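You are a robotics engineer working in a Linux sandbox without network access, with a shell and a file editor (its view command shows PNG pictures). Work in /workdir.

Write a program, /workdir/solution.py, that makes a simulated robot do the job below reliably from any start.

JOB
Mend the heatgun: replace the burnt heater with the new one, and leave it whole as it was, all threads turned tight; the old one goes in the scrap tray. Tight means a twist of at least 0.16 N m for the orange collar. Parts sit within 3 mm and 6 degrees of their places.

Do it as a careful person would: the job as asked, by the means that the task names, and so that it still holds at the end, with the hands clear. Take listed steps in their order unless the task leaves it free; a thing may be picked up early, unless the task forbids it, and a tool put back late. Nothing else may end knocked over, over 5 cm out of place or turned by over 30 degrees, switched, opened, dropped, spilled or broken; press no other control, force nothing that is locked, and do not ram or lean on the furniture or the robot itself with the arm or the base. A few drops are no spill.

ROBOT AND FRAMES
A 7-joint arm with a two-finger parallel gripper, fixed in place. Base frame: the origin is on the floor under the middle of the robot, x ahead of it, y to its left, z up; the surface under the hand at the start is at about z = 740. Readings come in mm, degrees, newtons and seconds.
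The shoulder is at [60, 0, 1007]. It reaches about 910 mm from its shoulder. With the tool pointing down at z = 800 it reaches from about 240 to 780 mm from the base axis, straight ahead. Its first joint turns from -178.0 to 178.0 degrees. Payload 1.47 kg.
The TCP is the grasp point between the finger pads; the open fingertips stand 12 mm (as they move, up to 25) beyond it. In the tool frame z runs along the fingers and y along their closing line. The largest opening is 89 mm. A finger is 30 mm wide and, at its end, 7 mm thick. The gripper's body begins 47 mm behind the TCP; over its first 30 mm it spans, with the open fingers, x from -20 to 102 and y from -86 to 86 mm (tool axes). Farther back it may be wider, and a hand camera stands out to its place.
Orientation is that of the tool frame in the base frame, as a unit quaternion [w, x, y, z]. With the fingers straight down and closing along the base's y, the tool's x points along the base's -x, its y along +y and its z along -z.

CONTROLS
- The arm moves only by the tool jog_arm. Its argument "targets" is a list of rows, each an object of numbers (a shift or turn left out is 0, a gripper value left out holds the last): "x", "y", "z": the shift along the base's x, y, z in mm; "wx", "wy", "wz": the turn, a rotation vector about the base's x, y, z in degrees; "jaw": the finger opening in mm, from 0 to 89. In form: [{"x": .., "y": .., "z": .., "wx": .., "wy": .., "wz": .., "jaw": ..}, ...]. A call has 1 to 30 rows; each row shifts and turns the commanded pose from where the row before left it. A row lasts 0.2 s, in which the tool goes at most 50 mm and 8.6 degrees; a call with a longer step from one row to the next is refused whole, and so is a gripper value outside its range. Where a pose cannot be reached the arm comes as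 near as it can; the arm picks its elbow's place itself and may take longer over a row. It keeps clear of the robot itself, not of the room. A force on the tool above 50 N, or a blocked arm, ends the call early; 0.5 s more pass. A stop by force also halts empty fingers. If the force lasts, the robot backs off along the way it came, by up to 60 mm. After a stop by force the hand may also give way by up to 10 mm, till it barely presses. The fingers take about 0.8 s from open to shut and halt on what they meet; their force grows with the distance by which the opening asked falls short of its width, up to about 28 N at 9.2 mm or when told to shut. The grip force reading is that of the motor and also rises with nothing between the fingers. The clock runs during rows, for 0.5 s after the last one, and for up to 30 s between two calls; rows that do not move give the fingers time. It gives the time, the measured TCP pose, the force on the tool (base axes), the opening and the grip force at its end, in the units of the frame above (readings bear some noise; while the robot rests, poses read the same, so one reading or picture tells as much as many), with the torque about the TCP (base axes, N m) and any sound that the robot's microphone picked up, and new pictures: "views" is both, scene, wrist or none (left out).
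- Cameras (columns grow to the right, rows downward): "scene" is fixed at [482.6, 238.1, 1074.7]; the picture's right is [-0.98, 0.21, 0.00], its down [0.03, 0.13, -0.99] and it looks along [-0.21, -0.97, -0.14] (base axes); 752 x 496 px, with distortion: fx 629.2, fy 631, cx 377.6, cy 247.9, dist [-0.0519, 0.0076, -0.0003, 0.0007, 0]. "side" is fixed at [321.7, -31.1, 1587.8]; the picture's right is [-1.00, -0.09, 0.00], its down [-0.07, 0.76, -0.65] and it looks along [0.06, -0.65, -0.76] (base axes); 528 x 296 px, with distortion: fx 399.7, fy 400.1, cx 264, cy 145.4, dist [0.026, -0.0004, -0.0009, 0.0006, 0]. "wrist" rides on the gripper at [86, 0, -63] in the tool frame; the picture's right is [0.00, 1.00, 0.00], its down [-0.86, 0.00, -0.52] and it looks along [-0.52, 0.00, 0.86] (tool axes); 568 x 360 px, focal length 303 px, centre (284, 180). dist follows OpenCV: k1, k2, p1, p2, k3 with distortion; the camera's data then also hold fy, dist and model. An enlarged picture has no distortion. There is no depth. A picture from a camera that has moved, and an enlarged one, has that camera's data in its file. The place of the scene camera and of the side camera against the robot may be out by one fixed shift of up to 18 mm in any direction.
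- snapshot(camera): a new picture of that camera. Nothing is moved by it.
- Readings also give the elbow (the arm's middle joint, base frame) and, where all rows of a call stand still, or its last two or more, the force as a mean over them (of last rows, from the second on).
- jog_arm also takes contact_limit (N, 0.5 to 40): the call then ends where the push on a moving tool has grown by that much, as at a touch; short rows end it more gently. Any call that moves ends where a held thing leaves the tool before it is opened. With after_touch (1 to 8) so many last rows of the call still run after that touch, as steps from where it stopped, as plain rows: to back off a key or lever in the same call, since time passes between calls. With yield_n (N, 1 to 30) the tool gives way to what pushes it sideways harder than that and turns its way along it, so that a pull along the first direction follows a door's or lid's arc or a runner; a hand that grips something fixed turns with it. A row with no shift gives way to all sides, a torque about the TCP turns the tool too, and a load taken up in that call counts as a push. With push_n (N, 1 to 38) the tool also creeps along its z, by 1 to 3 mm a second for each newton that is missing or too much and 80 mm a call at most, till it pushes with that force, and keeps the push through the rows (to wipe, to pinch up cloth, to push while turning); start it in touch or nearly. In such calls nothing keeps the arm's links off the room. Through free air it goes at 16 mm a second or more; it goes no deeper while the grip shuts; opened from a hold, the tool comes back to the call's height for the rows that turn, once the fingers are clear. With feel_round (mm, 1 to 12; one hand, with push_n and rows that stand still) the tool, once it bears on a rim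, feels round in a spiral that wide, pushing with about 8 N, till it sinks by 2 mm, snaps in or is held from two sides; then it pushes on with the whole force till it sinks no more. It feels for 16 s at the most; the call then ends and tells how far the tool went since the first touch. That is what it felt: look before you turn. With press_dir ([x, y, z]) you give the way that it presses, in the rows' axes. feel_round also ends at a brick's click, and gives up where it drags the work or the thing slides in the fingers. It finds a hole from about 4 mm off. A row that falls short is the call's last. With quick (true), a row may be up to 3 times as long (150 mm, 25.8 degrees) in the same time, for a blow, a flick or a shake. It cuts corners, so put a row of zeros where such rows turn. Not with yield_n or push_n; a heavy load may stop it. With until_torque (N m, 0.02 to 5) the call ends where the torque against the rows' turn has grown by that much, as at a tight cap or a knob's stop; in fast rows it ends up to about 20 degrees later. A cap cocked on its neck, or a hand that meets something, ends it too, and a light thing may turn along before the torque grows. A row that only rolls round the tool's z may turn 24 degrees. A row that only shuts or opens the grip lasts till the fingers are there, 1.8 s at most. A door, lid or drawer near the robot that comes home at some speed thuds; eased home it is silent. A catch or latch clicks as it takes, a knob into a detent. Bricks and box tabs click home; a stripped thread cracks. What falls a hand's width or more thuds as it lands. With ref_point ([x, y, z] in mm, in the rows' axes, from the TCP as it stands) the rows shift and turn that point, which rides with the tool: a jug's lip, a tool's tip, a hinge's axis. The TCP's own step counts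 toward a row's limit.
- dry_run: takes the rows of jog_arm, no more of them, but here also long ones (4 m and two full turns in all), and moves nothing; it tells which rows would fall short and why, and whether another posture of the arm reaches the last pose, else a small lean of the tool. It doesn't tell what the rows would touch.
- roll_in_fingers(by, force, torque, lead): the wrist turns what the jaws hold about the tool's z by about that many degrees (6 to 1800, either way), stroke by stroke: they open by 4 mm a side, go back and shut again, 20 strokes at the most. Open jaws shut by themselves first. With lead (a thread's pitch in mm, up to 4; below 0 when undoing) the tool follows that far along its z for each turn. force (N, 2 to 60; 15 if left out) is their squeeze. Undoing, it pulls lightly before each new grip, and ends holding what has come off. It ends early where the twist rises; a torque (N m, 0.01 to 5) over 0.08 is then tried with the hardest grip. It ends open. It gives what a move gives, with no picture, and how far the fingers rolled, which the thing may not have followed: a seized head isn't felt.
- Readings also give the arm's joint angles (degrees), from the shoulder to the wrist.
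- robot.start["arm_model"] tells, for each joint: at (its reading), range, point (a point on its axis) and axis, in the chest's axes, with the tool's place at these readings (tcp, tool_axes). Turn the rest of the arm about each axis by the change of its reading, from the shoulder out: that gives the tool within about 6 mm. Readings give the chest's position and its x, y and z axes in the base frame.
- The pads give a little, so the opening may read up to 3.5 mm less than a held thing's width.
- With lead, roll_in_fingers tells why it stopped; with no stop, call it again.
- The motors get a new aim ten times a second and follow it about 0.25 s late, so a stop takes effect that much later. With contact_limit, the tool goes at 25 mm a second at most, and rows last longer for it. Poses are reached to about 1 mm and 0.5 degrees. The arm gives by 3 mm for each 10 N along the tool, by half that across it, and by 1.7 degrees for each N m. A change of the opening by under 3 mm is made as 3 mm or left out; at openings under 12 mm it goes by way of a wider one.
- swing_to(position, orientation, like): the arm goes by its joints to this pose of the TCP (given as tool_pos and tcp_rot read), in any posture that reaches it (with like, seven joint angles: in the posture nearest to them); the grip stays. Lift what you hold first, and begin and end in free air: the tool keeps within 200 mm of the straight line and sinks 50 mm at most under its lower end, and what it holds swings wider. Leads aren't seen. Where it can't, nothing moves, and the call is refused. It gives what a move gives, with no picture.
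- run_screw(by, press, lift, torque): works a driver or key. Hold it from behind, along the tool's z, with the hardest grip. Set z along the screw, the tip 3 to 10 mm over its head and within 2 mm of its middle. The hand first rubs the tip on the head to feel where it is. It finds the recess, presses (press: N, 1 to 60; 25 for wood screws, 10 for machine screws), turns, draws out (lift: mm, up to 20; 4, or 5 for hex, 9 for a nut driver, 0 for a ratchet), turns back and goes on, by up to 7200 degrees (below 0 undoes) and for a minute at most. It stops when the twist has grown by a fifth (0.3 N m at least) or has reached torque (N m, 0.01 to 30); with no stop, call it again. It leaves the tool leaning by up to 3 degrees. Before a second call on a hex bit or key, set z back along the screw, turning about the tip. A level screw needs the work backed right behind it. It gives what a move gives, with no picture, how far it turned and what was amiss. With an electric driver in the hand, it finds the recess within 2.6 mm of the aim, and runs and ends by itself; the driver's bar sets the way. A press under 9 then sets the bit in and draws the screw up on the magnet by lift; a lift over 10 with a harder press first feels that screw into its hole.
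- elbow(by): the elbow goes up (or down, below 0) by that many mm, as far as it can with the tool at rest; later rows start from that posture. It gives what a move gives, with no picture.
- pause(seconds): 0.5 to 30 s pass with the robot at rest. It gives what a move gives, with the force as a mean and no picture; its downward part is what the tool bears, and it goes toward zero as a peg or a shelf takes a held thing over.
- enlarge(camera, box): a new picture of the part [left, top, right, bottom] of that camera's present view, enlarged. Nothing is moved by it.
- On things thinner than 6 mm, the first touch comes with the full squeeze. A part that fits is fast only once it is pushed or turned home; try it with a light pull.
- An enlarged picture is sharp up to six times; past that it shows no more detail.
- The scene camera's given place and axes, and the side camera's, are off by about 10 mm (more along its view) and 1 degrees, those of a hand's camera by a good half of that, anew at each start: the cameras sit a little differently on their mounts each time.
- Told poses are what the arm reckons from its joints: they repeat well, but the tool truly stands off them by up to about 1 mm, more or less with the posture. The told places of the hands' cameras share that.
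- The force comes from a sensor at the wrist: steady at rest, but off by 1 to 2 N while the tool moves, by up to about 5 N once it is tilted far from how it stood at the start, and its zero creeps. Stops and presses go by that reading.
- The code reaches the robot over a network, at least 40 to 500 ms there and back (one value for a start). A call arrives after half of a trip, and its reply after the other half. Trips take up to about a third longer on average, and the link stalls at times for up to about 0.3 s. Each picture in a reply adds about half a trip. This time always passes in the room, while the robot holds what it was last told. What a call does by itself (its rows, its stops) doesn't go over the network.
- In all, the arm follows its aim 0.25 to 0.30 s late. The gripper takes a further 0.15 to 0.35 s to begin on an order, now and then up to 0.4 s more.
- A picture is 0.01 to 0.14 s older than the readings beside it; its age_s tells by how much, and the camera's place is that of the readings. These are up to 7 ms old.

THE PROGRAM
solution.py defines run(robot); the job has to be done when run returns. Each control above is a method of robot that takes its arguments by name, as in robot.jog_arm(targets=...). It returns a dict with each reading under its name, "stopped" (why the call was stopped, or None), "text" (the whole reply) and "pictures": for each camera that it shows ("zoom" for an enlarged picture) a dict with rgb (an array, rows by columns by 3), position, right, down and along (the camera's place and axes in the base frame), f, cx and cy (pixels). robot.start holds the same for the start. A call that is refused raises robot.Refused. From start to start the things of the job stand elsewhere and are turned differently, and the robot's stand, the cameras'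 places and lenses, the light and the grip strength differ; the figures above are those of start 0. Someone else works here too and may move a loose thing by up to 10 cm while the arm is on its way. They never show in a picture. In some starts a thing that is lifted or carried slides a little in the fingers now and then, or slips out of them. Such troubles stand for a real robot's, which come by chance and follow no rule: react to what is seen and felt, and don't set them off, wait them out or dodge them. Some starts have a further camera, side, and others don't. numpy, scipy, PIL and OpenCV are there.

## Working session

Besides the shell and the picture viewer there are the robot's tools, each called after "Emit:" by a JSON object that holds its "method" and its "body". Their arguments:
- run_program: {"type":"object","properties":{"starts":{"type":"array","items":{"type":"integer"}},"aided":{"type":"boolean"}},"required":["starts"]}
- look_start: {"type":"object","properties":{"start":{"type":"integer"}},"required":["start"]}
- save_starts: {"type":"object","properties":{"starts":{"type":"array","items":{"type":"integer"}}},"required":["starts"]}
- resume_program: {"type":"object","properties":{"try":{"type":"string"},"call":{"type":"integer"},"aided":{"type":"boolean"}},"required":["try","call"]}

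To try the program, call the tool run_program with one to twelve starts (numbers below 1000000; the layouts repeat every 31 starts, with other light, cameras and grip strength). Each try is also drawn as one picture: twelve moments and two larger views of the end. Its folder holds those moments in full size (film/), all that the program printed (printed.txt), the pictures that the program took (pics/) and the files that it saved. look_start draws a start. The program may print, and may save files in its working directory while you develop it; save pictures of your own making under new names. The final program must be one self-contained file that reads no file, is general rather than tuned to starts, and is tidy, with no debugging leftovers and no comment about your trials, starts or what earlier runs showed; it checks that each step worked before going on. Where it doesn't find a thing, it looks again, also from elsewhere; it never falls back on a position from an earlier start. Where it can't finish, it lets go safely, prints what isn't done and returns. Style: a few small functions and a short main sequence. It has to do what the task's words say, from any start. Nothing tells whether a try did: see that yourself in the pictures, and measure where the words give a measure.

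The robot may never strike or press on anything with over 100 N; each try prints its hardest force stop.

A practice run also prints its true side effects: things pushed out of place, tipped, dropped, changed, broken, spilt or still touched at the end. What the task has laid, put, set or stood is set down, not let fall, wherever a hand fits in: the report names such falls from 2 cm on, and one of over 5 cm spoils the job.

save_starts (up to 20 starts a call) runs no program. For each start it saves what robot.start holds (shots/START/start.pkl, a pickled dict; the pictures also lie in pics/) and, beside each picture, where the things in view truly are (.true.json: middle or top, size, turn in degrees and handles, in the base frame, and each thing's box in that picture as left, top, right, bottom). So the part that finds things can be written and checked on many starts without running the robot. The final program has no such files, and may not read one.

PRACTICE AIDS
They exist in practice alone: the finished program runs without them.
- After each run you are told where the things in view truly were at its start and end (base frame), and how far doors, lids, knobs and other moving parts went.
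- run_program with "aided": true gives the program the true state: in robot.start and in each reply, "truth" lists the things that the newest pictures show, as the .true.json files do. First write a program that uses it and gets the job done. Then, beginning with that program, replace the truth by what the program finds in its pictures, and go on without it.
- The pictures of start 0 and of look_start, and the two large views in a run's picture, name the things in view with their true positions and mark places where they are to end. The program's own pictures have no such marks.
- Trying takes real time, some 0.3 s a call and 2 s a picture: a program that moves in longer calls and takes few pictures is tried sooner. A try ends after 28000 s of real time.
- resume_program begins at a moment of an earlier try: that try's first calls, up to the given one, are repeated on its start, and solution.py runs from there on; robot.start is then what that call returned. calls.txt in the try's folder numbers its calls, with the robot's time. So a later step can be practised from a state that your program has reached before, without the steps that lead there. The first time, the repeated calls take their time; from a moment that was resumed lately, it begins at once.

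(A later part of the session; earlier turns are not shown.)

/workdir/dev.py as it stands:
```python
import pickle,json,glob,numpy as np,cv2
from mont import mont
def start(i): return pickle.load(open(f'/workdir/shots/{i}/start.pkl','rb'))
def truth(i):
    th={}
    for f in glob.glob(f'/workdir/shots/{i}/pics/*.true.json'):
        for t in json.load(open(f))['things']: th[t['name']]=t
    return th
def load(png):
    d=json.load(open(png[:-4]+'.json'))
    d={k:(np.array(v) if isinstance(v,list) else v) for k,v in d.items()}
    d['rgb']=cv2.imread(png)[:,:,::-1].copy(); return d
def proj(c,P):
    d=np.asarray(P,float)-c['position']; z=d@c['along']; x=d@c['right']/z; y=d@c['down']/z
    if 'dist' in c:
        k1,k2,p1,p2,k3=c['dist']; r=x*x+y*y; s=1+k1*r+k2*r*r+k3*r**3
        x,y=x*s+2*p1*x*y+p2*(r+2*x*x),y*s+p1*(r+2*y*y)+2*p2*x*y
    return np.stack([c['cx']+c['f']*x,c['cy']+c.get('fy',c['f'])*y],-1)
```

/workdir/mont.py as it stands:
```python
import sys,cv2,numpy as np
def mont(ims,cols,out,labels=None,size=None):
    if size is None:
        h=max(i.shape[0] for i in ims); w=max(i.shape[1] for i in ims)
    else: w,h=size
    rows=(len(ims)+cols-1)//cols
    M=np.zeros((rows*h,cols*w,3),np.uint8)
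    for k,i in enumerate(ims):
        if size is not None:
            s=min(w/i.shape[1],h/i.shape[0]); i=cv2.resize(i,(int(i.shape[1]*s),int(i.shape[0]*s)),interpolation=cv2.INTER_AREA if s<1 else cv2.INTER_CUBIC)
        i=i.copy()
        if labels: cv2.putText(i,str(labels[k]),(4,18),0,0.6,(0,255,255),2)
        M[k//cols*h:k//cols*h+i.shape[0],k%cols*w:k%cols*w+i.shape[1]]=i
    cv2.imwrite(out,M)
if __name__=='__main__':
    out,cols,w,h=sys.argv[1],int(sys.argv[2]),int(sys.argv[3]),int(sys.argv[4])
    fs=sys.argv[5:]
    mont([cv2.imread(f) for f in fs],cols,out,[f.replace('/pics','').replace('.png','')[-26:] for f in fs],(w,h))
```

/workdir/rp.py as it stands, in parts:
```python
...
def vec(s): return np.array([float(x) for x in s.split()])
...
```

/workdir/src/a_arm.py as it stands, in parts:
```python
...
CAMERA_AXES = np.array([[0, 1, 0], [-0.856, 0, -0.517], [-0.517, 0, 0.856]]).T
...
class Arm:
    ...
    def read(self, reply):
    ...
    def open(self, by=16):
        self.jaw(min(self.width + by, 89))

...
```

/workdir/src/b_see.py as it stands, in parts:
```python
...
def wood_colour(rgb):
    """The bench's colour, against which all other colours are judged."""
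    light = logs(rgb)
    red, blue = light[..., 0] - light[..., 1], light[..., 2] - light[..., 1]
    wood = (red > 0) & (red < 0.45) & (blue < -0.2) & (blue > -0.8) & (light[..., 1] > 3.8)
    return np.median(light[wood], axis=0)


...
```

```bash
cd /workdir && cat src/e_steps.py
```

```text
# ---------------------------------------------------------------- the collar

def collar_pose(job, turn, back=8):
    R = aim(job.arm.bearing(job.gun) + turn, SIDE)
    return at(job.gun, SOCKET + 10.5) - back * R[:, 2], R


def stroke(job, start, end, rise=(0, 0), **guards):
    """Swing the hand round the gun's axis; gives the turn at which it stopped."""
    count = int(abs(end - start) / 7.6) + 1
    poses = [collar_pose(job, turn) for turn in np.linspace(start, end, count + 1)[1:]]
    job.arm.follow([(p + z * UP, R) for (p, R), z in zip(poses, np.linspace(*rise, count))], **guards)
    return wrap(facing(job.arm.R) - job.arm.bearing(job.gun))


def collar_height(job):
    """How far the collar stands above its tight place, as seen from beside the gun."""
    arm = job.arm
    sideways = level(arm.bearing(job.gun) + 90)
    pose, score = fit(job.look(job.gun, 50), COLLAR, Pose(job.gun - 6 * UP, UP), [sideways, UP])
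    if score < MATCH:
        raise Trouble("the collar is not on the gun")
    return pose.foot[2] - COLLAR.seat


def reach_collar(job):
    arm = job.arm
    p, R = collar_pose(job, 0, 95)
    arm.travel(p + 20 * UP, R, jaw=74)
    if not arm.move(collar_pose(job, 0)[0], step=5, contact_limit=8):
        raise Trouble("the fingers met the gun beside the collar")


def leave_collar(job, turn):
    job.arm.jaw(74)
    stroke(job, turn, 0)
    job.arm.go(collar_pose(job, 0, 95)[0] + 20 * UP, step=15)


def grip_collar(job, jaw=0):
    if abs(job.arm.jaw(jaw) - COLLAR.width) > 3.5:
        raise Trouble("the fingers did not close on the collar")


def unscrew_collar(job):
    """Turn the collar, a quarter turn at a time, till it lifts freely, and then once more."""
    reach_collar(job)
    turn, free = 0, False
    for _ in range(30):
        turn = stroke(job, turn, -45)
        grip_collar(job)
        turn = stroke(job, turn, 45, (0, 0.5))
        if free:
            return leave_collar(job, turn)
        free = not holds_fast(job)
        job.arm.jaw(74)
    raise Trouble("the collar does not come loose")


def twist(job, turn):
    """Turn the collar on by single degrees till the twist is firm; gives the twist and the hand's turn."""
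    arm = job.arm
    turn = stroke(job, turn, 15)
    rest = arm.torque[2]
    grip_collar(job)
    rest = max(rest, arm.torque[2])
    for _ in range(12):
        turn = stroke(job, turn, turn - 1)
        if arm.torque[2] - rest > FIRM:
            break
    return arm.torque[2] - rest, turn


def tighten_collar(job):
    """Run the collar down with a light grip, which slips before the thread is strained, and make it tight."""
    arm = job.arm
    reach_collar(job)
    turn = 0
    for _ in range(36):
        turn = stroke(job, turn, 45)
        grip_collar(job, COLLAR.width - 5)
        turn = stroke(job, turn, -45, (-1, -1.5), until_torque=0.55)
        stopped, loaded = arm.stopped, arm.torque[2]
        arm.jaw(74)
        if stopped or loaded - arm.torque[2] > 0.15:
            torque, turn = twist(job, turn)
            if torque > FIRM:
                leave_collar(job, turn)
                if collar_height(job) > 3:
                    unscrew_collar(job)
                    raise Trouble("the collar jammed before it was down")
                return print(f"The collar is tight: {torque:.2f} N m.")
            arm.jaw(74)
    raise Trouble("the collar does not get tight")


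# ---------------------------------------------------------------- the steps

def find_the_work(job):
    job.gun = find_gun(job)
    calibrate(job)
    map_bench(job)
    find(job, NEW)


def lift_off(job):
    """Draw the held part straight up, clear of the gun."""
    arm = job.arm
    if not arm.move(arm.p + (SOCKET + 85 - job.held.seat) * UP, step=5, contact_limit=12):
        part = job.held
        lower(job, part.seat, 4)
        let_go(job)
        raise Trouble(f"the {part.name} does not come off")


def take_off(job, part):
    take_upright(job, part, seated(job, part).foot)
    lift_off(job)
    set_aside(job)


def strip_gun(job):
    """Undo the collar and stand all that covers the heater on the bench."""
    if outermost(job)[0] is BARREL:
        unscrew_collar(job)
    while (part := outermost(job)[0]) is not OLD:
        if part in (None, NEW):
            raise Trouble("the parts on the gun are not made out")
        take_off(job, part)


def pull_old_heater(job):
    arm = job.arm
    take_upright(job, OLD, seated(job, OLD).foot - 4 * UP)
    set_hold(job, seated(job, OLD))
    start = arm.tcp[2]
    while arm.tcp[2] < start + 6 and arm.p[2] < start + 36 and arm.move(arm.p + 3 * UP):
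        pass
    arm.move(arm.tcp)
    if holds_fast(job):
        let_go(job)
        raise Trouble("the burnt heater is still in its socket")
    lift_off(job)
    del job.places["gun"]


def lay_in_tray(job):
    """Lay the held part in the scrap tray, once the tray is seen to be still under it."""
    for _ in range(3):
        target = bring(job, ways_down(job, find_tray(job)), 55)
        floor = job.heights() == TABLE + 4
        if (floor & seen_as(job, job.look(), ["wood"])).sum() < 0.1 * floor.sum():
            return set_down(job, target)
    raise Trouble("the scrap tray is not where it was")


def scrap_old_heater(job):
    if outermost(job)[0] is OLD:
        pull_old_heater(job)
    for _ in range(3):
        if job.held:
            lay_in_tray(job)
        find_tray(job)
        pose = find(job, OLD)
        if cv2.pointPolygonTest(job.tray, middle(OLD, pose)[:2].tolist(), True) > 8:
            return
        pick_up(job, OLD, pose)
    raise Trouble("the burnt heater does not stay in the tray")


def plug_in(job):
    """Stand the new heater in the socket's mouth."""
    fetch(job, NEW)
    over_gun(job, job.gun, 12)
    check_hold(job)
    job.arm.settle(tool_for(job, Pose(job.gun + 6 * UP, UP), job.arm.R)[0])
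    lower(job, SOCKET, 2, 5)
    press(job, 12)
    if held_pose(job).foot[2] > SOCKET - 2:
        raise Trouble("the new heater does not enter the socket")
    let_go(job)


def fit_new_heater(job):
    arm = job.arm
    if outermost(job)[0] is not NEW:
        plug_in(job)
        if outermost(job)[0] is not NEW:
            raise Trouble("the new heater is not on the gun")
    take_upright(job, NEW, seated(job, NEW).foot + 5 * UP)
    press(job, 42)
    if not holds_fast(job):
        raise Trouble("the new heater is not fast")
    arm.settle(at(job.gun, arm.tcp[2]))
    let_go(job)


def put_on(job, part, under):
    """Fetch a part and lower it onto the gun, first over the top that is seen there and then along the axis."""
    fetch(job, part)
    entry = at(under.foot, SOCKET + (58 if part is SPACER else 38))
    over_gun(job, entry, SOCKET + 87 - entry[2])
    feel_down(job, entry, 4, 3, 0)
    feel_down(job, seated(job, part).foot, 7, 8 if part is BARREL else 5, 10)
    let_go(job)


def cover_heater(job):
    """Put the sleeve, the spacer and the barrel back; each is seen to sit before the next one follows."""
    for _ in range(6):
        top, pose = outermost(job)
        if top is BARREL:
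            return
        if top is SPACER:
            take_off(job, SPACER)
        elif top is NEW:
            put_on(job, STACK if STACK.name in job.places else SLEEVE, pose)
        elif top in (SLEEVE, STACK):
            put_on(job, SPACER if top is SLEEVE else BARREL, pose)
    raise Trouble("the parts do not sit on the gun as they should")


STEPS = [("find the gun", find_the_work),
         ("take the collar, the barrel, the spacer and the sleeve off", strip_gun),
         ("put the burnt heater in the scrap tray", scrap_old_heater),
         ("fit the new heater", fit_new_heater),
         ("put the sleeve, the spacer and the barrel back", cover_heater),
         ("tighten the collar", tighten_collar)]


def look_for_fallen(job, part, point):
    view = job.overlook(point, 480)
    if not spot(job, part, view, point) and part is STACK:
        spot(job, SLEEVE, view, point)


def free_hand(job):
    """After a mishap: back away and look the bench over; set aside what is held, or see where it fell."""
    arm, part = job.arm, job.held
    lost = part and arm.jaw(part.jaw) < part.jaw + 2
    if lost or not part:
        job.held = None
        arm.open()
    elif at_gun(job):
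        lift_off(job)
    arm.rise()
    if lost:
        look_for_fallen(job, part, held_pose(job).foot)
    if job.held:
        map_bench(job)
        set_aside(job)


def persevere(job, step):
    """Do a step, with a few fresh tries; False if it stays undone."""
    for tries in range(6):
        try:
            if tries:
                free_hand(job)
            if tries < 5:
                step(job)
                return True
        except (Trouble, job.robot.Refused) as trouble:
            print(f"Trouble: {trouble}.")
    return False


def back_off(job):
    """Take the hand clear; whatever it still holds is first lowered till it bears."""
    try:
        if job.held:
            lower(job, TABLE, 3)
            let_go(job)
        job.arm.rise()
    except (Trouble, job.robot.Refused) as trouble:
        print(f"Trouble: {trouble}.")


def run(robot):
    job, left = Job(robot), list(STEPS)
    while left and persevere(job, left[0][1]):
        left.pop(0)
    back_off(job)
    print(f"Not done: {'; '.join(name for name, _ in left)}." if left else "The heatgun is mended.")
```

```bash
cd /workdir && cat ex/h.py; cat rp.py; cat t16.py; cat t17.py; cat sum.sh; cat f.sh; cat mkinj.py; ls runs | tail -8; ls runs/030*
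```

```text
# ======== development harness
import pickle as _pk, traceback as _tb, sys as _sys
np.set_printoptions(precision=1,suppress=True,linewidth=200)
_out=open('out.txt','w'); _S=dict(n=0,truth={},t=0,job=None,pic=0)
def _log(*a): print(*a,file=_out,flush=True)
class _Spy:
    def __init__(s,r): s._r=r; s.start=r.start; s.Refused=r.Refused
    def __getattr__(s,n):
        f=getattr(s._r,n)
        def g(**k):
            _S['n']+=1
            try: r=f(**k)
            except s.Refused as e: _log('   #%d %s REFUSED %s'%(_S['n'],n,e)); raise
            if r.get('truth'):
                _S['now']={t['name']:t for t in r['truth']}; _S['truth'].update(_S['now'])
            if 'time_s' in r:
                _S['t']=r['time_s']; fr=_sys._getframe(1); names=[]
                while fr and len(names)<3:
                    nm=fr.f_code.co_name
                    if nm not in ('follow','<genexpr>','move','go','w','<lambda>'): names.append(nm)
                    fr=fr.f_back
                _log('   #%d %.0fs %s p%s F%s Tz%.2f w%.1f q%s %s %s %s'%(_S['n'],r['time_s'],'<'.join(names[:2]),np.array(r['tool_pos']),np.array(r['wrist_force']),r['ft_torque'][2],r['grip_width'],str([round(q) for q in r['joint angles']]).replace(' ',''),('STOP '+r['stopped'][:110]) if r['stopped'] else '',('HEARD '+str(r['heard'])) if r.get('heard') else '',r.get('hardest press of base, trunk or arm so far','')))
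            return r
        return g
_TN={'new heater':'heater','burnt heater':'burnt heater','collar':'orange collar','sleeve with the spacer':'brown sleeve','barrel with the collar':'steel barrel','sleeve':'brown sleeve','spacer':'blue spacer','barrel':'steel barrel'}
_fit=fit
def fit(view,part,pose,*a,**k):
    p,s=_fit(view,part,pose,*a,**k); t=_S.get('now',{}).get(_TN.get(part.name)); e=''
    if t:
        c=p.foot+t['size'][2]/2*p.axis; e='ERR %s tilt %.1f/%s'%(c-t['centre'],np.degrees(np.arccos(p.axis[2])),t['tilt'])
    im=view.picture['rgb'][:,:,::-1].copy()
    for c,px,n,sp in outline(view,part,p):
        for q in px[::2]: cv2.circle(im,(int(q[0]*16),int(q[1]*16)),12,(0,255,0),-1,cv2.LINE_AA,4)
    _S['pic']+=1; cv2.imwrite('fit%03d.jpg'%_S['pic'],im)
    _log('  fit%03d #%d %s %s s%.2f foot%s moved%s turn%.1f %s axis%s'%(_S['pic'],_S['n'],_sys._getframe(1).f_code.co_name,part.name,s,p.foot,p.foot-pose.foot,np.degrees(np.arccos(min(1,p.axis@pose.axis))),e,100*p.axis))
    return p,s
_outermost=outermost
def outermost(job):
    r=_outermost(job); _log('  outermost',r[0] and (r[0].name,r[1].foot-job.gun)); return r
_choose=choose
def choose(job,options,without=None):
    b=_choose(job,options,without)
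    if len(options)!=2 or _sys._getframe(2).f_code.co_name=='pick_up': _log('  choose',len(options),b and ('%.1f'%b[0],b[1],'head %.0f lean %.0f'%(wrap(heading_of(b[2][:,1])+90-job.arm.bearing(b[1])),np.degrees(np.arctan2(b[2][2,0],-b[2][2,2]))),b[3:5]))
    return b
_T=Trouble.__init__
def _ti(s,*a): _log('TROUBLE',type(s).__name__,*a); _T(s,*a)
Trouble.__init__=_ti
def _wrap(name,f):
    def w(job):
        _S['job']=job; _log('STEP',name,'call',_S['n'],'t',_S['t']); f(job)
        if name.startswith('find'):
            _log('  gun',job.gun,'mount',job.mount,'handle %.0f'%job.handle,'tray',job.tray is not None and job.tray.mean(0))
            cv2.imwrite('map.png',np.dstack([job.bare*120,np.clip((job.heights()-TABLE)*3,0,255),job.board*.9])[::-1].astype(np.uint8))
        _log('  state',_S['n'],{k:(v['centre'],v['tilt']) for k,v in _S['truth'].items() if 'centre' in v and k!='leaflet'})
    return name,w
STEPS=[_wrap(*s) for s in STEPS]
_run=run
def run(robot):
    try: _run(_Spy(robot))
    except Exception: _log(_tb.format_exc()); print('CRASH',_tb.format_exc()[-300:])

_check_hold=check_hold
def check_hold(job):
    old=job.hold; _check_hold(job); held=held_pose(job)
    t=_S.get('now',{}).get(_TN.get(job.held.name)); e=''
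    if t: e='ERR %s tilt %.1f/%s'%(held.foot+t['size'][2]/2*held.axis-t['centre'],np.degrees(np.arccos(held.axis[2])),t['tilt'])
    _log('  check_hold','SLID %.0f'%np.linalg.norm(old.foot-job.hold.foot) if old is not job.hold else '',job.held.name,e)
# replay of the fits of earlier runs with the present sources
import re,glob,os,sys
from dev import *
np.set_printoptions(precision=2,suppress=True,linewidth=190)
for f in sorted(glob.glob('/workdir/src/[a-e]_*.py')): exec(open(f).read())
PARTS={p.name:p for p in (NEW,OLD,SLEEVE,SPACER,STACK,COLLAR,BARREL)}
def vec(s): return np.array([float(x) for x in s.split()])
def fits(d):
    t=open(d+'/out.txt').read()
    m=re.search(r'  gun \[(.*?)\] mount \[(.*?)\]',t); gun,mount=vec(m[1]),vec(m[2])
    wood=wood_colour(load(sorted(f for f in glob.glob(d+'/pics/*_wrist.png') if '/000_' not in f)[0])['rgb'])
    zooms=dict(zip([int(l.split()[0]) for l in open(d+'/calls.txt') if 'enlarge' in l],sorted(glob.glob(d+'/pics/*_zoom.png'),key=lambda f:int(os.path.basename(f).split('_')[0]))))
    for m in re.finditer(r'  fit(\d+) #(\d+) (\S+) (.*?) s(\d\.\d\d) foot\[(.*?)\] moved\[(.*?)\] turn\S+ (?:ERR \[(.*?)\])?',t[0:]):
        if m[3] in ('find_gun','calibrate'): continue
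        pic=[zooms[int(m[2])]] if int(m[2]) in zooms else None
        if not pic: continue
        yield dict(d=d,no=m[1],call=int(m[2]),by=m[3],part=PARTS[m[4]],s=float(m[5]),foot=vec(m[6]),start=vec(m[6])-vec(m[7]),err=None if m[8] is None else vec(m[8]),gun=gun,view=lambda pic=pic[0]:View(load(pic),wood,mount))
from rp import *
import collections
from multiprocessing import Pool
def one(d):
    out=[]
    for f in fits(d):
        v=f['view'](); part=f['part']
        if f['by']=='resting_pose': pose,s=resting_pose(v,part,v.points(np.array(v.picture['rgb'].shape[1::-1])/2,TABLE+25))
        elif f['by']=='outermost': pose,s=fit(v,part,Pose(f['start'],UP),FLAT)
        elif f['by']=='look_again':
            if part is NEW:
                continue
            else: pose,s=fit(v,part,Pose(f['start'],UP),FLAT)
        else: continue
        true=f['err'] is not None and np.linalg.norm(f['err'][:2])<5 if f['by']!='outermost' else f['s']>0.27
        if f['by']=='look_again' and f['err'] is None: true=f['s']>0.22
        if f['by']=='resting_pose' and f['err'] is None: true=None
        out.append((f['by'],part.name,true,round(s,2),f['s'],d[5:]+'/'+f['no'],0 if pose is None else np.linalg.norm(pose.foot-f['foot'])))
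    return out
if __name__=='__main__':
    res=sum(Pool(2).map(one,sorted(sum([glob.glob(a) for a in sys.argv[1:]],[]))),[])
    g=collections.defaultdict(list)
    for r in res: g[r[:3]].append(r)
    for k in sorted(g,key=str):
        rs=sorted(g[k],key=lambda r:r[3],reverse=not k[2])
        print(k,len(rs),'median %.2f (was %.2f)'%(np.median([r[3] for r in rs]),np.median([r[4] for r in rs])),' '.join('%.2f(%.2f %s)'%(r[3],r[4],r[5][4:]) for r in rs[:3]),'maxmove %.1f'%max(r[6] for r in rs) if k[2] else '')
from rp import *
def draw(view,part,pose):
    im=view.picture['rgb'][:,:,::-1].copy()
    if pose:
      for c,p,n,s in outline(view,part,pose):
        for q in p[::2]: cv2.circle(im,(int(round(q[0]*16)),int(round(q[1]*16))),12,(0,255,0),-1,cv2.LINE_AA,4)
    return im
files=[]
for a in sys.argv[1:]:
    d,no,*pn=a.split('/'); d=glob.glob('runs/'+d)[0]
    for f in fits(d):
        if f['no']==no:
            v=f['view'](); part=globals()[pn[0]] if pn else f['part']
            if f['by']=='resting_pose':
                rs=[resting_pose(v,part,v.points(centre_of(b),TABLE+25)) for b in v.blobs(part.bands[0][3])]; pose,s=max(rs+[(None,0)],key=lambda r:r[1])
            else: pose,s=fit(v,part,Pose(f['start'],UP),FLAT)
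            n='v/r_%s_%s_%.2f.jpg'%(d[-7:],no,s); cv2.imwrite(n,draw(v,part,pose)); files.append(n); print(a,'%.2f'%s,pose)
os.system('python3 mont.py v/m1.png 4 426 270 '+' '.join(files))
# sum.sh runs... : what is worth a look in each run
for d in "$@"; do echo "== $d  lowers $(grep -c 'lower<feel_down.*STOP' $d/out.txt)"
grep -h "TROUBLE\|SLID\|REFUSED\|thud\|crack\|blocked\|passed its limit\|left the tool\|Traceback${X:+\|$X}" $d/out.txt | sed 's/q\[[-0-9,]*\]//; s/  */ /g' | cut -c1-${W:-170}
done
grep -v "  state" | sed 's/q\[[-0-9,]*\]//; s/  */ /g; s/STOP stopped in row/STOP/; s/: the force on the tool changed.*//; s/ Tz[-0-9.]*//; s/ axis\[.*//' | cut -c1-${W:-135}
import sys,os
from dev import truth
plan=eval(sys.argv[1])
P=[(truth(n%31)['heater']['centre'][:2],ps) for n,ps in plan.items()]
open('/tmp/inj.py','w').write(open('ex/inj.py').read().replace('__PLAN__',repr(P)))
os.system('sh mk.sh "ex/h.py /tmp/inj.py"')
030_start2000
030_start2005
030_start2011
030_start2018
030_start34
030_start50
030_start61
030_start81
runs/030_start1003:
calls.txt
film
film.png
fit001.jpg
fit002.jpg
fit003.jpg
fit004.jpg
fit005.jpg
fit006.jpg
fit007.jpg
fit008.jpg
fit009.jpg
fit010.jpg
fit011.jpg
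fit012.jpg
fit013.jpg
fit014.jpg
fit015.jpg
fit016.jpg
fit017.jpg
fit018.jpg
fit019.jpg
fit020.jpg
fit021.jpg
fit022.jpg
fit023.jpg
fit024.jpg
fit025.jpg
fit026.jpg
fit027.jpg
fit028.jpg
fit029.jpg
fit030.jpg
fit031.jpg
fit032.jpg
fit033.jpg
fit034.jpg
fit035.jpg
fit036.jpg
fit037.jpg
fit038.jpg
fit039.jpg
fit040.jpg
fit041.jpg
fit042.jpg
fit043.jpg
fit044.jpg
fit045.jpg
fit046.jpg
fit047.jpg
fit048.jpg
fit049.jpg
fit050.jpg
fit051.jpg
fit052.jpg
fit053.jpg
fit054.jpg
fit055.jpg
fit056.jpg
fit057.jpg
fit058.jpg
fit059.jpg
fit060.jpg
fit061.jpg
fit062.jpg
map.png
out.txt
pics
printed.txt
solution.py

runs/030_start1010:
calls.txt
film
film.png
fit001.jpg
fit002.jpg
fit003.jpg
fit004.jpg
fit005.jpg
fit006.jpg
fit007.jpg
fit008.jpg
fit009.jpg
fit010.jpg
fit011.jpg
fit012.jpg
fit013.jpg
fit014.jpg
fit015.jpg
fit016.jpg
fit017.jpg
fit018.jpg
fit019.jpg
fit020.jpg
fit021.jpg
fit022.jpg
fit023.jpg
fit024.jpg
fit025.jpg
fit026.jpg
fit027.jpg
fit028.jpg
fit029.jpg
fit030.jpg
fit031.jpg
fit032.jpg
fit033.jpg
fit034.jpg
fit035.jpg
fit036.jpg
fit037.jpg
fit038.jpg
fit039.jpg
fit040.jpg
fit041.jpg
fit042.jpg
fit043.jpg
fit044.jpg
fit045.jpg
fit046.jpg
fit047.jpg
fit048.jpg
fit049.jpg
fit050.jpg
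fit051.jpg
fit052.jpg
fit053.jpg
fit054.jpg
fit055.jpg
fit056.jpg
fit057.jpg
fit058.jpg
fit059.jpg
fit060.jpg
fit061.jpg
fit062.jpg
map.png
out.txt
pics
printed.txt
solution.py

runs/030_start1017:
calls.txt
film
film.png
fit001.jpg
fit002.jpg
fit003.jpg
fit004.jpg
fit005.jpg
fit006.jpg
fit007.jpg
fit008.jpg
fit009.jpg
fit010.jpg
fit011.jpg
fit012.jpg
fit013.jpg
fit014.jpg
fit015.jpg
fit016.jpg
fit017.jpg
fit018.jpg
fit019.jpg
fit020.jpg
fit021.jpg
fit022.jpg
fit023.jpg
fit024.jpg
fit025.jpg
fit026.jpg
fit027.jpg
fit028.jpg
fit029.jpg
fit030.jpg
fit031.jpg
fit032.jpg
fit033.jpg
fit034.jpg
fit035.jpg
fit036.jpg
fit037.jpg
fit038.jpg
fit039.jpg
fit040.jpg
fit041.jpg
fit042.jpg
fit043.jpg
fit044.jpg
fit045.jpg
fit046.jpg
fit047.jpg
fit048.jpg
fit049.jpg
fit050.jpg
fit051.jpg
fit052.jpg
fit053.jpg
fit054.jpg
fit055.jpg
fit056.jpg
fit057.jpg
fit058.jpg
fit059.jpg
fit060.jpg
fit061.jpg
fit062.jpg
fit063.jpg
fit064.jpg
fit065.jpg
fit066.jpg
fit067.jpg
fit068.jpg
fit069.jpg
fit070.jpg
fit071.jpg
fit072.jpg
fit073.jpg
fit074.jpg
fit075.jpg
fit076.jpg
fit077.jpg
fit078.jpg
fit079.jpg
fit080.jpg
fit081.jpg
fit082.jpg
fit083.jpg
fit084.jpg
fit085.jpg
fit086.jpg
fit087.jpg
fit088.jpg
fit089.jpg
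fit090.jpg
fit091.jpg
fit092.jpg
fit093.jpg
fit094.jpg
fit095.jpg
fit096.jpg
fit097.jpg
fit098.jpg
fit099.jpg
fit100.jpg
fit101.jpg
fit102.jpg
fit103.jpg
map.png
out.txt
pics
printed.txt
solution.py

runs/030_start1024:
calls.txt
film
film.png
fit001.jpg
fit002.jpg
fit003.jpg
fit004.jpg
fit005.jpg
fit006.jpg
fit007.jpg
fit008.jpg
fit009.jpg
fit010.jpg
fit011.jpg
fit012.jpg
fit013.jpg
fit014.jpg
fit015.jpg
fit016.jpg
fit017.jpg
fit018.jpg
fit019.jpg
fit020.jpg
fit021.jpg
fit022.jpg
fit023.jpg
fit024.jpg
fit025.jpg
fit026.jpg
fit027.jpg
fit028.jpg
fit029.jpg
fit030.jpg
fit031.jpg
fit032.jpg
fit033.jpg
fit034.jpg
fit035.jpg
fit036.jpg
fit037.jpg
fit038.jpg
fit039.jpg
fit040.jpg
fit041.jpg
fit042.jpg
fit043.jpg
fit044.jpg
fit045.jpg
fit046.jpg
fit047.jpg
fit048.jpg
fit049.jpg
fit050.jpg
fit051.jpg
fit052.jpg
fit053.jpg
fit054.jpg
fit055.jpg
fit056.jpg
fit057.jpg
fit058.jpg
fit059.jpg
fit060.jpg
fit061.jpg
fit062.jpg
fit063.jpg
fit064.jpg
map.png
out.txt
pics
printed.txt
solution.py

runs/030_start2000:
calls.txt
film
film.png
fit001.jpg
fit002.jpg
fit003.jpg
fit004.jpg
fit005.jpg
fit006.jpg
fit007.jpg
fit008.jpg
fit009.jpg
fit010.jpg
fit011.jpg
fit012.jpg
fit013.jpg
fit014.jpg
fit015.jpg
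fit016.jpg
fit017.jpg
fit018.jpg
fit019.jpg
fit020.jpg
fit021.jpg
fit022.jpg
fit023.jpg
fit024.jpg
fit025.jpg
fit026.jpg
fit027.jpg
fit028.jpg
fit029.jpg
fit030.jpg
fit031.jpg
fit032.jpg
fit033.jpg
fit034.jpg
fit035.jpg
fit036.jpg
fit037.jpg
fit038.jpg
fit039.jpg
fit040.jpg
fit041.jpg
fit042.jpg
fit043.jpg
fit044.jpg
fit045.jpg
fit046.jpg
fit047.jpg
fit048.jpg
fit049.jpg
fit050.jpg
fit051.jpg
fit052.jpg
fit053.jpg
fit054.jpg
fit055.jpg
fit056.jpg
fit057.jpg
fit058.jpg
fit059.jpg
fit060.jpg
fit061.jpg
fit062.jpg
map.png
out.txt
pics
printed.txt
solution.py

runs/030_start2005:
calls.txt
film
film.png
fit001.jpg
fit002.jpg
fit003.jpg
fit004.jpg
fit005.jpg
fit006.jpg
fit007.jpg
fit008.jpg
fit009.jpg
fit010.jpg
fit011.jpg
fit012.jpg
fit013.jpg
fit014.jpg
fit015.jpg
fit016.jpg
fit017.jpg
fit018.jpg
fit019.jpg
fit020.jpg
fit021.jpg
fit022.jpg
fit023.jpg
fit024.jpg
fit025.jpg
fit026.jpg
fit027.jpg
fit028.jpg
fit029.jpg
fit030.jpg
fit031.jpg
fit032.jpg
fit033.jpg
fit034.jpg
fit035.jpg
fit036.jpg
fit037.jpg
fit038.jpg
fit039.jpg
fit040.jpg
fit041.jpg
fit042.jpg
fit043.jpg
fit044.jpg
fit045.jpg
fit046.jpg
fit047.jpg
fit048.jpg
fit049.jpg
fit050.jpg
fit051.jpg
fit052.jpg
fit053.jpg
fit054.jpg
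fit055.jpg
fit056.jpg
fit057.jpg
fit058.jpg
fit059.jpg
fit060.jpg
fit061.jpg
fit062.jpg
map.png
out.txt
pics
printed.txt
solution.py

runs/030_start2011:
calls.txt
film
film.png
fit001.jpg
fit002.jpg
fit003.jpg
fit004.jpg
fit005.jpg
fit006.jpg
fit007.jpg
fit008.jpg
fit009.jpg
fit010.jpg
fit011.jpg
fit012.jpg
fit013.jpg
fit014.jpg
fit015.jpg
fit016.jpg
fit017.jpg
fit018.jpg
fit019.jpg
fit020.jpg
fit021.jpg
fit022.jpg
fit023.jpg
fit024.jpg
fit025.jpg
fit026.jpg
fit027.jpg
fit028.jpg
fit029.jpg
fit030.jpg
fit031.jpg
fit032.jpg
fit033.jpg
fit034.jpg
fit035.jpg
fit036.jpg
fit037.jpg
fit038.jpg
fit039.jpg
fit040.jpg
fit041.jpg
fit042.jpg
fit043.jpg
fit044.jpg
fit045.jpg
fit046.jpg
fit047.jpg
fit048.jpg
fit049.jpg
fit050.jpg
fit051.jpg
fit052.jpg
fit053.jpg
fit054.jpg
fit055.jpg
fit056.jpg
fit057.jpg
fit058.jpg
fit059.jpg
fit060.jpg
fit061.jpg
fit062.jpg
fit063.jpg
fit064.jpg
map.png
out.txt
pics
printed.txt
solution.py

runs/030_start2018:
calls.txt
film
film.png
fit001.jpg
fit002.jpg
fit003.jpg
fit004.jpg
fit005.jpg
fit006.jpg
fit007.jpg
fit008.jpg
fit009.jpg
fit010.jpg
fit011.jpg
fit012.jpg
fit013.jpg
fit014.jpg
fit015.jpg
fit016.jpg
fit017.jpg
fit018.jpg
fit019.jpg
fit020.jpg
fit021.jpg
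fit022.jpg
fit023.jpg
fit024.jpg
fit025.jpg
fit026.jpg
fit027.jpg
fit028.jpg
fit029.jpg
fit030.jpg
fit031.jpg
fit032.jpg
fit033.jpg
fit034.jpg
fit035.jpg
fit036.jpg
fit037.jpg
fit038.jpg
fit039.jpg
fit040.jpg
fit041.jpg
fit042.jpg
fit043.jpg
fit044.jpg
fit045.jpg
fit046.jpg
fit047.jpg
fit048.jpg
fit049.jpg
fit050.jpg
fit051.jpg
fit052.jpg
fit053.jpg
fit054.jpg
fit055.jpg
fit056.jpg
fit057.jpg
fit058.jpg
fit059.jpg
fit060.jpg
fit061.jpg
fit062.jpg
map.png
out.txt
pics
printed.txt
solution.py

runs/030_start34:
calls.txt
film
film.png
fit001.jpg
fit002.jpg
fit003.jpg
fit004.jpg
fit005.jpg
fit006.jpg
fit007.jpg
fit008.jpg
fit009.jpg
fit010.jpg
fit011.jpg
fit012.jpg
fit013.jpg
fit014.jpg
fit015.jpg
fit016.jpg
fit017.jpg
fit018.jpg
fit019.jpg
fit020.jpg
fit021.jpg
fit022.jpg
fit023.jpg
fit024.jpg
fit025.jpg
fit026.jpg
fit027.jpg
fit028.jpg
fit029.jpg
fit030.jpg
fit031.jpg
fit032.jpg
fit033.jpg
fit034.jpg
fit035.jpg
fit036.jpg
fit037.jpg
fit038.jpg
fit039.jpg
fit040.jpg
fit041.jpg
fit042.jpg
fit043.jpg
fit044.jpg
fit045.jpg
fit046.jpg
fit047.jpg
fit048.jpg
fit049.jpg
fit050.jpg
fit051.jpg
fit052.jpg
fit053.jpg
fit054.jpg
fit055.jpg
fit056.jpg
fit057.jpg
fit058.jpg
fit059.jpg
fit060.jpg
fit061.jpg
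fit062.jpg
map.png
out.txt
pics
printed.txt
solution.py

runs/030_start50:
calls.txt
film
film.png
fit001.jpg
fit002.jpg
fit003.jpg
fit004.jpg
fit005.jpg
fit006.jpg
fit007.jpg
fit008.jpg
fit009.jpg
fit010.jpg
fit011.jpg
fit012.jpg
fit013.jpg
fit014.jpg
fit015.jpg
fit016.jpg
fit017.jpg
fit018.jpg
fit019.jpg
fit020.jpg
fit021.jpg
fit022.jpg
fit023.jpg
fit024.jpg
fit025.jpg
fit026.jpg
fit027.jpg
fit028.jpg
fit029.jpg
fit030.jpg
fit031.jpg
fit032.jpg
fit033.jpg
fit034.jpg
fit035.jpg
fit036.jpg
fit037.jpg
fit038.jpg
fit039.jpg
fit040.jpg
fit041.jpg
fit042.jpg
fit043.jpg
fit044.jpg
fit045.jpg
fit046.jpg
fit047.jpg
fit048.jpg
fit049.jpg
fit050.jpg
fit051.jpg
fit052.jpg
fit053.jpg
fit054.jpg
fit055.jpg
fit056.jpg
fit057.jpg
fit058.jpg
fit059.jpg
map.png
out.txt
pics
printed.txt
solution.py

runs/030_start61:
calls.txt
film
film.png
fit001.jpg
fit002.jpg
fit003.jpg
fit004.jpg
fit005.jpg
fit006.jpg
fit007.jpg
fit008.jpg
fit009.jpg
fit010.jpg
fit011.jpg
fit012.jpg
fit013.jpg
fit014.jpg
fit015.jpg
fit016.jpg
fit017.jpg
fit018.jpg
fit019.jpg
fit020.jpg
fit021.jpg
fit022.jpg
fit023.jpg
fit024.jpg
fit025.jpg
fit026.jpg
fit027.jpg
fit028.jpg
fit029.jpg
fit030.jpg
fit031.jpg
fit032.jpg
fit033.jpg
fit034.jpg
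fit035.jpg
fit036.jpg
fit037.jpg
fit038.jpg
fit039.jpg
fit040.jpg
fit041.jpg
fit042.jpg
fit043.jpg
fit044.jpg
fit045.jpg
fit046.jpg
fit047.jpg
fit048.jpg
fit049.jpg
fit050.jpg
fit051.jpg
fit052.jpg
fit053.jpg
fit054.jpg
fit055.jpg
fit056.jpg
fit057.jpg
fit058.jpg
fit059.jpg
fit060.jpg
fit061.jpg
fit062.jpg
map.png
out.txt
pics
printed.txt
solution.py

runs/030_start81:
calls.txt
film
film.png
fit001.jpg
fit002.jpg
fit003.jpg
fit004.jpg
fit005.jpg
fit006.jpg
fit007.jpg
fit008.jpg
fit009.jpg
fit010.jpg
fit011.jpg
fit012.jpg
fit013.jpg
fit014.jpg
fit015.jpg
fit016.jpg
fit017.jpg
fit018.jpg
fit019.jpg
fit020.jpg
fit021.jpg
fit022.jpg
fit023.jpg
fit024.jpg
fit025.jpg
fit026.jpg
fit027.jpg
fit028.jpg
fit029.jpg
fit030.jpg
fit031.jpg
fit032.jpg
fit033.jpg
fit034.jpg
fit035.jpg
fit036.jpg
fit037.jpg
fit038.jpg
fit039.jpg
fit040.jpg
fit041.jpg
fit042.jpg
fit043.jpg
fit044.jpg
fit045.jpg
fit046.jpg
fit047.jpg
fit048.jpg
fit049.jpg
fit050.jpg
fit051.jpg
fit052.jpg
fit053.jpg
fit054.jpg
fit055.jpg
fit056.jpg
fit057.jpg
fit058.jpg
fit059.jpg
map.png
out.txt
pics
printed.txt
solution.py
```

```bash
cd /workdir && grep -B1 "check_hold" runs/030_start1017/out.txt | grep -v '^--' | sh f.sh | head -40; cat > t20.py <<'E'
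# pictures of check_hold
import re,glob,os,sys
def holds(d):
    t=open(d+'/out.txt').read().split('\n')
    zooms=dict(zip([int(l.split()[0]) for l in open(d+'/calls.txt') if 'enlarge' in l],sorted(glob.glob(d+'/pics/*_zoom.png'),key=lambda f:int(os.path.basename(f).split('_')[0]))))
    n=0
    for l in t:
        m=re.search(r'#(\d+) ',l)
        if m: n=int(m[1])
        if l.startswith('  check_hold'):
            k=min(c for c in zooms if c>n); n=k
            yield k,zooms[k],l
if __name__=='__main__':
    fs=[]
    for d in sys.argv[1:]:
        for k,f,l in holds(d): print(k,f,l); fs.append(f)
    os.system('python3 mont.py v/m1.png 4 426 270 '+' '.join(fs))
E
python3 t20.py runs/030_start1017
```

```text
 #137 258s travel<bring p[ -0.3 552.7 915.7] F[-0.3 -0.1 0.1] w37.2 
 check_hold barrel with the collar 
 #158 296s travel<bring p[-33.1 452.3 898.9] F[0.3 0.4 0.2] w30.4 
 check_hold sleeve with the spacer 
 #192 349s travel<bring p[473.6 674.9 894.8] F[-0.3 -0.1 -0.4] w22.1 
 check_hold burnt heater 
 #226 401s travel<bring p[150.2 437.1 882.9] F[0.3 0.1 0. ] w21.6 
 check_hold SLID 35 new heater 
 #247 436s travel<bring p[150.1 437.6 882.4] F[ 0. -0.2 0.2] w21.6 
 check_hold SLID 35 new heater 
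 #268 471s travel<bring p[150.8 437.9 882.9] F[0. 0. 0.4] w21.6 
 check_hold SLID 35 new heater 
 #295 514s travel<bring p[150.8 437.5 883.4] F[ 0.3 -0.1 -0.3] w21.6 
 check_hold SLID 35 new heater 
 #316 548s travel<bring p[150.2 437.3 882. ] F[ 0.1 0. -0.4] w21.6 
 check_hold SLID 34 new heater 
 #337 583s travel<bring p[150.7 437.9 882.2] F[0.2 0.1 0. ] w21.6 
 check_hold SLID 35 new heater 
 #364 626s travel<bring p[150.5 437.6 882.3] F[ 0. -0.1 0. ] w21.6 
 check_hold SLID 34 new heater 
 #385 661s travel<bring p[150.5 436.9 883.4] F[ 0.5 0.2 -0.3] w21.6 
 check_hold SLID 30 new heater 
 #406 696s travel<bring p[150.5 437.5 882.9] F[0. 0.5 0.1] w21.6 
 check_hold new heater 
 #433 742s travel<bring p[178.3 570.7 942.8] F[-0.7 0.2 -0.1] w21.6 
 check_hold new heater 
 #435 744s bring<over_gun p[186.3 609.7 885.4] F[-0.8 0.2 -0.1] w21.6 
 check_hold SLID 27 new heater 
 #477 802s travel<bring p[148. 425.1 884.5] F[-0.3 0.3 -0.1] w22.1 
 check_hold new heater 
 #498 839s travel<bring p[178.2 571.2 942.1] F[-0.4 0.1 0. ] w21.6 
 check_hold new heater 
 #500 841s bring<over_gun p[185.9 609.6 884.1] F[-0.6 0.2 0. ] w21.6 
 check_hold new heater 
 #523 871s travel<bring p[ 95.4 535.4 883.9] F[0.8 0.6 0. ] w21.6 
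 check_hold new heater 
138 runs/030_start1017/pics/170_zoom.png   check_hold  barrel with the collar 
159 runs/030_start1017/pics/193_zoom.png   check_hold  sleeve with the spacer 
193 runs/030_start1017/pics/230_zoom.png   check_hold  burnt heater 
227 runs/030_start1017/pics/266_zoom.png   check_hold SLID 35 new heater 
248 runs/030_start1017/pics/289_zoom.png   check_hold SLID 35 new heater 
269 runs/030_start1017/pics/311_zoom.png   check_hold SLID 35 new heater 
296 runs/030_start1017/pics/340_zoom.png   check_hold SLID 35 new heater 
317 runs/030_start1017/pics/362_zoom.png   check_hold SLID 34 new heater 
338 runs/030_start1017/pics/384_zoom.png   check_hold SLID 35 new heater 
365 runs/030_start1017/pics/413_zoom.png   check_hold SLID 34 new heater 
386 runs/030_start1017/pics/435_zoom.png   check_hold SLID 30 new heater 
407 runs/030_start1017/pics/457_zoom.png   check_hold  new heater 
434 runs/030_start1017/pics/485_zoom.png   check_hold  new heater 
436 runs/030_start1017/pics/487_zoom.png   check_hold SLID 27 new heater 
478 runs/030_start1017/pics/530_zoom.png   check_hold  new heater 
499 runs/030_start1017/pics/552_zoom.png   check_hold  new heater 
501 runs/030_start1017/pics/554_zoom.png   check_hold  new heater 
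524 runs/030_start1017/pics/578_zoom.png   check_hold  new heater 
```

View /workdir/v/m1.png

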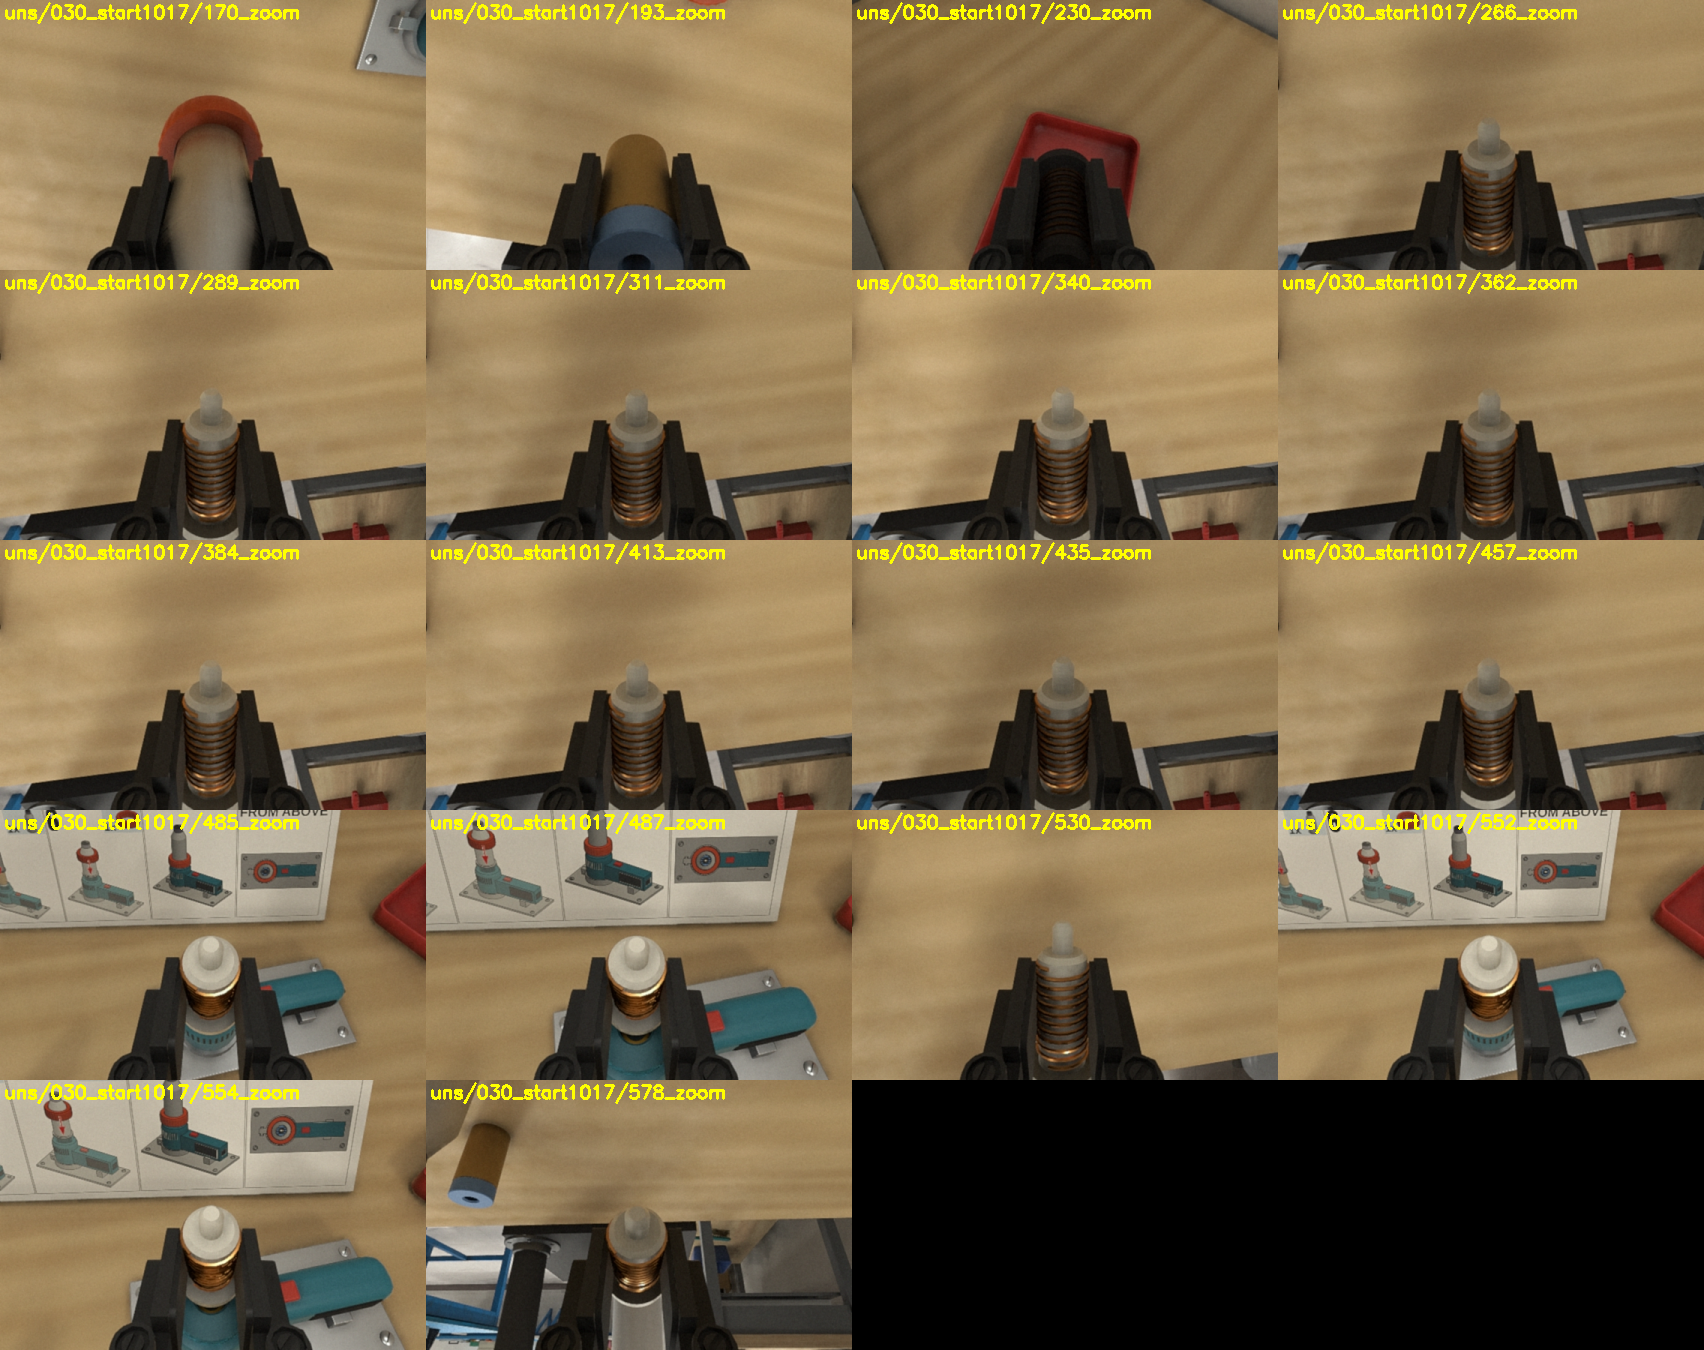

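```bash
cd /workdir && cat runs/030_start1017/pics/487_zoom.json; echo; cat > t21.py <<'E'
# replay of the hold checks
from rp import *
import pickle
def holds(d):
    t=open(d+'/out.txt').read()
    m=re.search(r'  gun \[(.*?)\] mount \[(.*?)\]',t)
    if not m: return
    gun,mount=vec(m[1]),vec(m[2])
    wood=wood_colour(load(sorted(f for f in glob.glob(d+'/pics/*_wrist.png') if '/000_' not in f)[0])['rgb'])
    zooms=dict(zip([int(l.split()[0]) for l in open(d+'/calls.txt') if 'enlarge' in l],sorted(glob.glob(d+'/pics/*_zoom.png'),key=lambda f:int(os.path.basename(f).split('_')[0]))))
    n=0; p=None; by=''
    for l in t.split('\n'):
        m=re.search(r'#(\d+) ',l)
        if m: n=int(m[1])
        m=re.search(r'#\d+ \d+s (\S+) p\[(.*?)\]',l)
        if m: p=vec(m[2]); by=m[1]
        m=re.match(r'  check_hold (?:SLID (\d+))? ?(.*?) (?:ERR \[(.*?)\].*)?$',l)
        if m:
            k=min(c for c in zooms if c>n); n=k
            pic=load(zooms[k]); R=np.column_stack([pic[a] for a in ('right','down','along')])@CAMERA_AXES.T
            yield dict(d=d[5:],k=k,file=zooms[k],wood=wood,mount=mount,tcp=p,R=R,by=by,part=m[2],slid=int(m[1] or 0),err=m[3] and vec(m[3]),gun=gun)
out=[]
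for d in sorted(sum([glob.glob('runs/0%d_*'%i) for i in (24,25,26,27,28,30)],[])):
    try: out+=list(holds(d))
    except Exception as e: print(d,repr(e))
pickle.dump(out,open('holds.pkl','wb'))
import collections
print(collections.Counter((h['part'],h['by'],round(np.degrees(np.arccos(-h['R'][2,2]))/10)*10) for h in out))
for h in out:
    if h['slid'] or (h['err'] is not None and np.linalg.norm(h['err'])>3.5): print(h['d'],h['k'],h['part'],h['by'],h['slid'],h['err'])
E
python3 t21.py
```

```text
{"position": [181.3, 583.4, 988.8], "right": [0.9795, -0.2013, 0.0024], "down": [-0.1594, -0.7827, -0.6016], "along": [0.1229, 0.5889, -0.7988], "f": 407.4, "cx": 281.3, "cy": 117.7, "age_s": 0.029}
runs/024_start4 FileNotFoundError(2, 'No such file or directory')/workdir/t21.py:28: RuntimeWarning: invalid value encountered in arccos
  print(collections.Counter((h['part'],h['by'],round(np.degrees(np.arccos(-h['R'][2,2]))/10)*10) for h in out))
Traceback (most recent call last):
  File "/workdir/t21.py", line 28, in <module>
    print(collections.Counter((h['part'],h['by'],round(np.degrees(np.arccos(-h['R'][2,2]))/10)*10) for h in out))
          ~~~~~~~~~~~~~~~~~~~^^^^^^^^^^^^^^^^^^^^^^^^^^^^^^^^^^^^^^^^^^^^^^^^^^^^^^^^^^^^^^^^^^^^^^^^^^^^^^^^^^^
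  File "/workdir/t21.py", line 28, in <genexpr>
    print(collections.Counter((h['part'],h['by'],round(np.degrees(np.arccos(-h['R'][2,2]))/10)*10) for h in out))
                                                 ~~~~~^^^^^^^^^^^^^^^^^^^^^^^^^^^^^^^^^^^^^^^^
ValueError: cannot convert float NaN to integer
```

```bash
cd /workdir && sed -i "s/np.arccos(-h\['R'\]\[2,2\])/np.arccos(min(1,-h['R'][2,2]))/" t21.py && python3 t21.py 2>&1 | cut -c1-700 | head -70
```

```text
runs/024_start4 FileNotFoundError(2, 'No such file or directory')
Counter({('barrel with the collar', 'travel<bring', 10): 59, ('sleeve with the spacer', 'travel<bring', 10): 59, ('new heater', 'travel<bring', 70): 31, ('burnt heater', 'travel<bring', 60): 24, ('new heater', 'bring<over_gun', 70): 17, ('new heater', 'bring<over_gun', 10): 14, ('new heater', 'travel<bring', 0): 13, ('new heater', 'travel<bring', 30): 7, ('new heater', 'travel<bring', 20): 7, ('new heater', 'travel<bring', 10): 7, ('barrel with the collar', 'feel_down<put_on', 10): 4, ('burnt heater', 'travel<bring', 40): 3, ('burnt heater', 'travel<bring', 50): 2, ('new heater', 'travel<bring', 50): 1, ('new heater', 'travel<bring', 40): 1, ('burnt heater', 'travel<bring', 30): 1})
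028_start13 151 sleeve with the spacer travel<bring 20 [ 0.4  0.7 -0.1]
028_start13 186 burnt heater travel<bring 0 [-1.  -1.8  3.6]
028_start13 301 sleeve with the spacer travel<bring 4 [ 0.3  1.2 -0.1]
028_start19 174 burnt heater travel<bring 0 [ 0.8 -1.3  5.4]
028_start19 286 sleeve with the spacer travel<bring 11 [ 0.7  0.5 -0.7]
030_start1017 227 new heater travel<bring 35 None
030_start1017 248 new heater travel<bring 35 None
030_start1017 269 new heater travel<bring 35 None
030_start1017 296 new heater travel<bring 35 None
030_start1017 317 new heater travel<bring 34 None
030_start1017 338 new heater travel<bring 35 None
030_start1017 365 new heater travel<bring 34 None
030_start1017 386 new heater travel<bring 30 None
030_start1017 436 new heater bring<over_gun 27 None
030_start1024 280 new heater travel<bring 6 None
```

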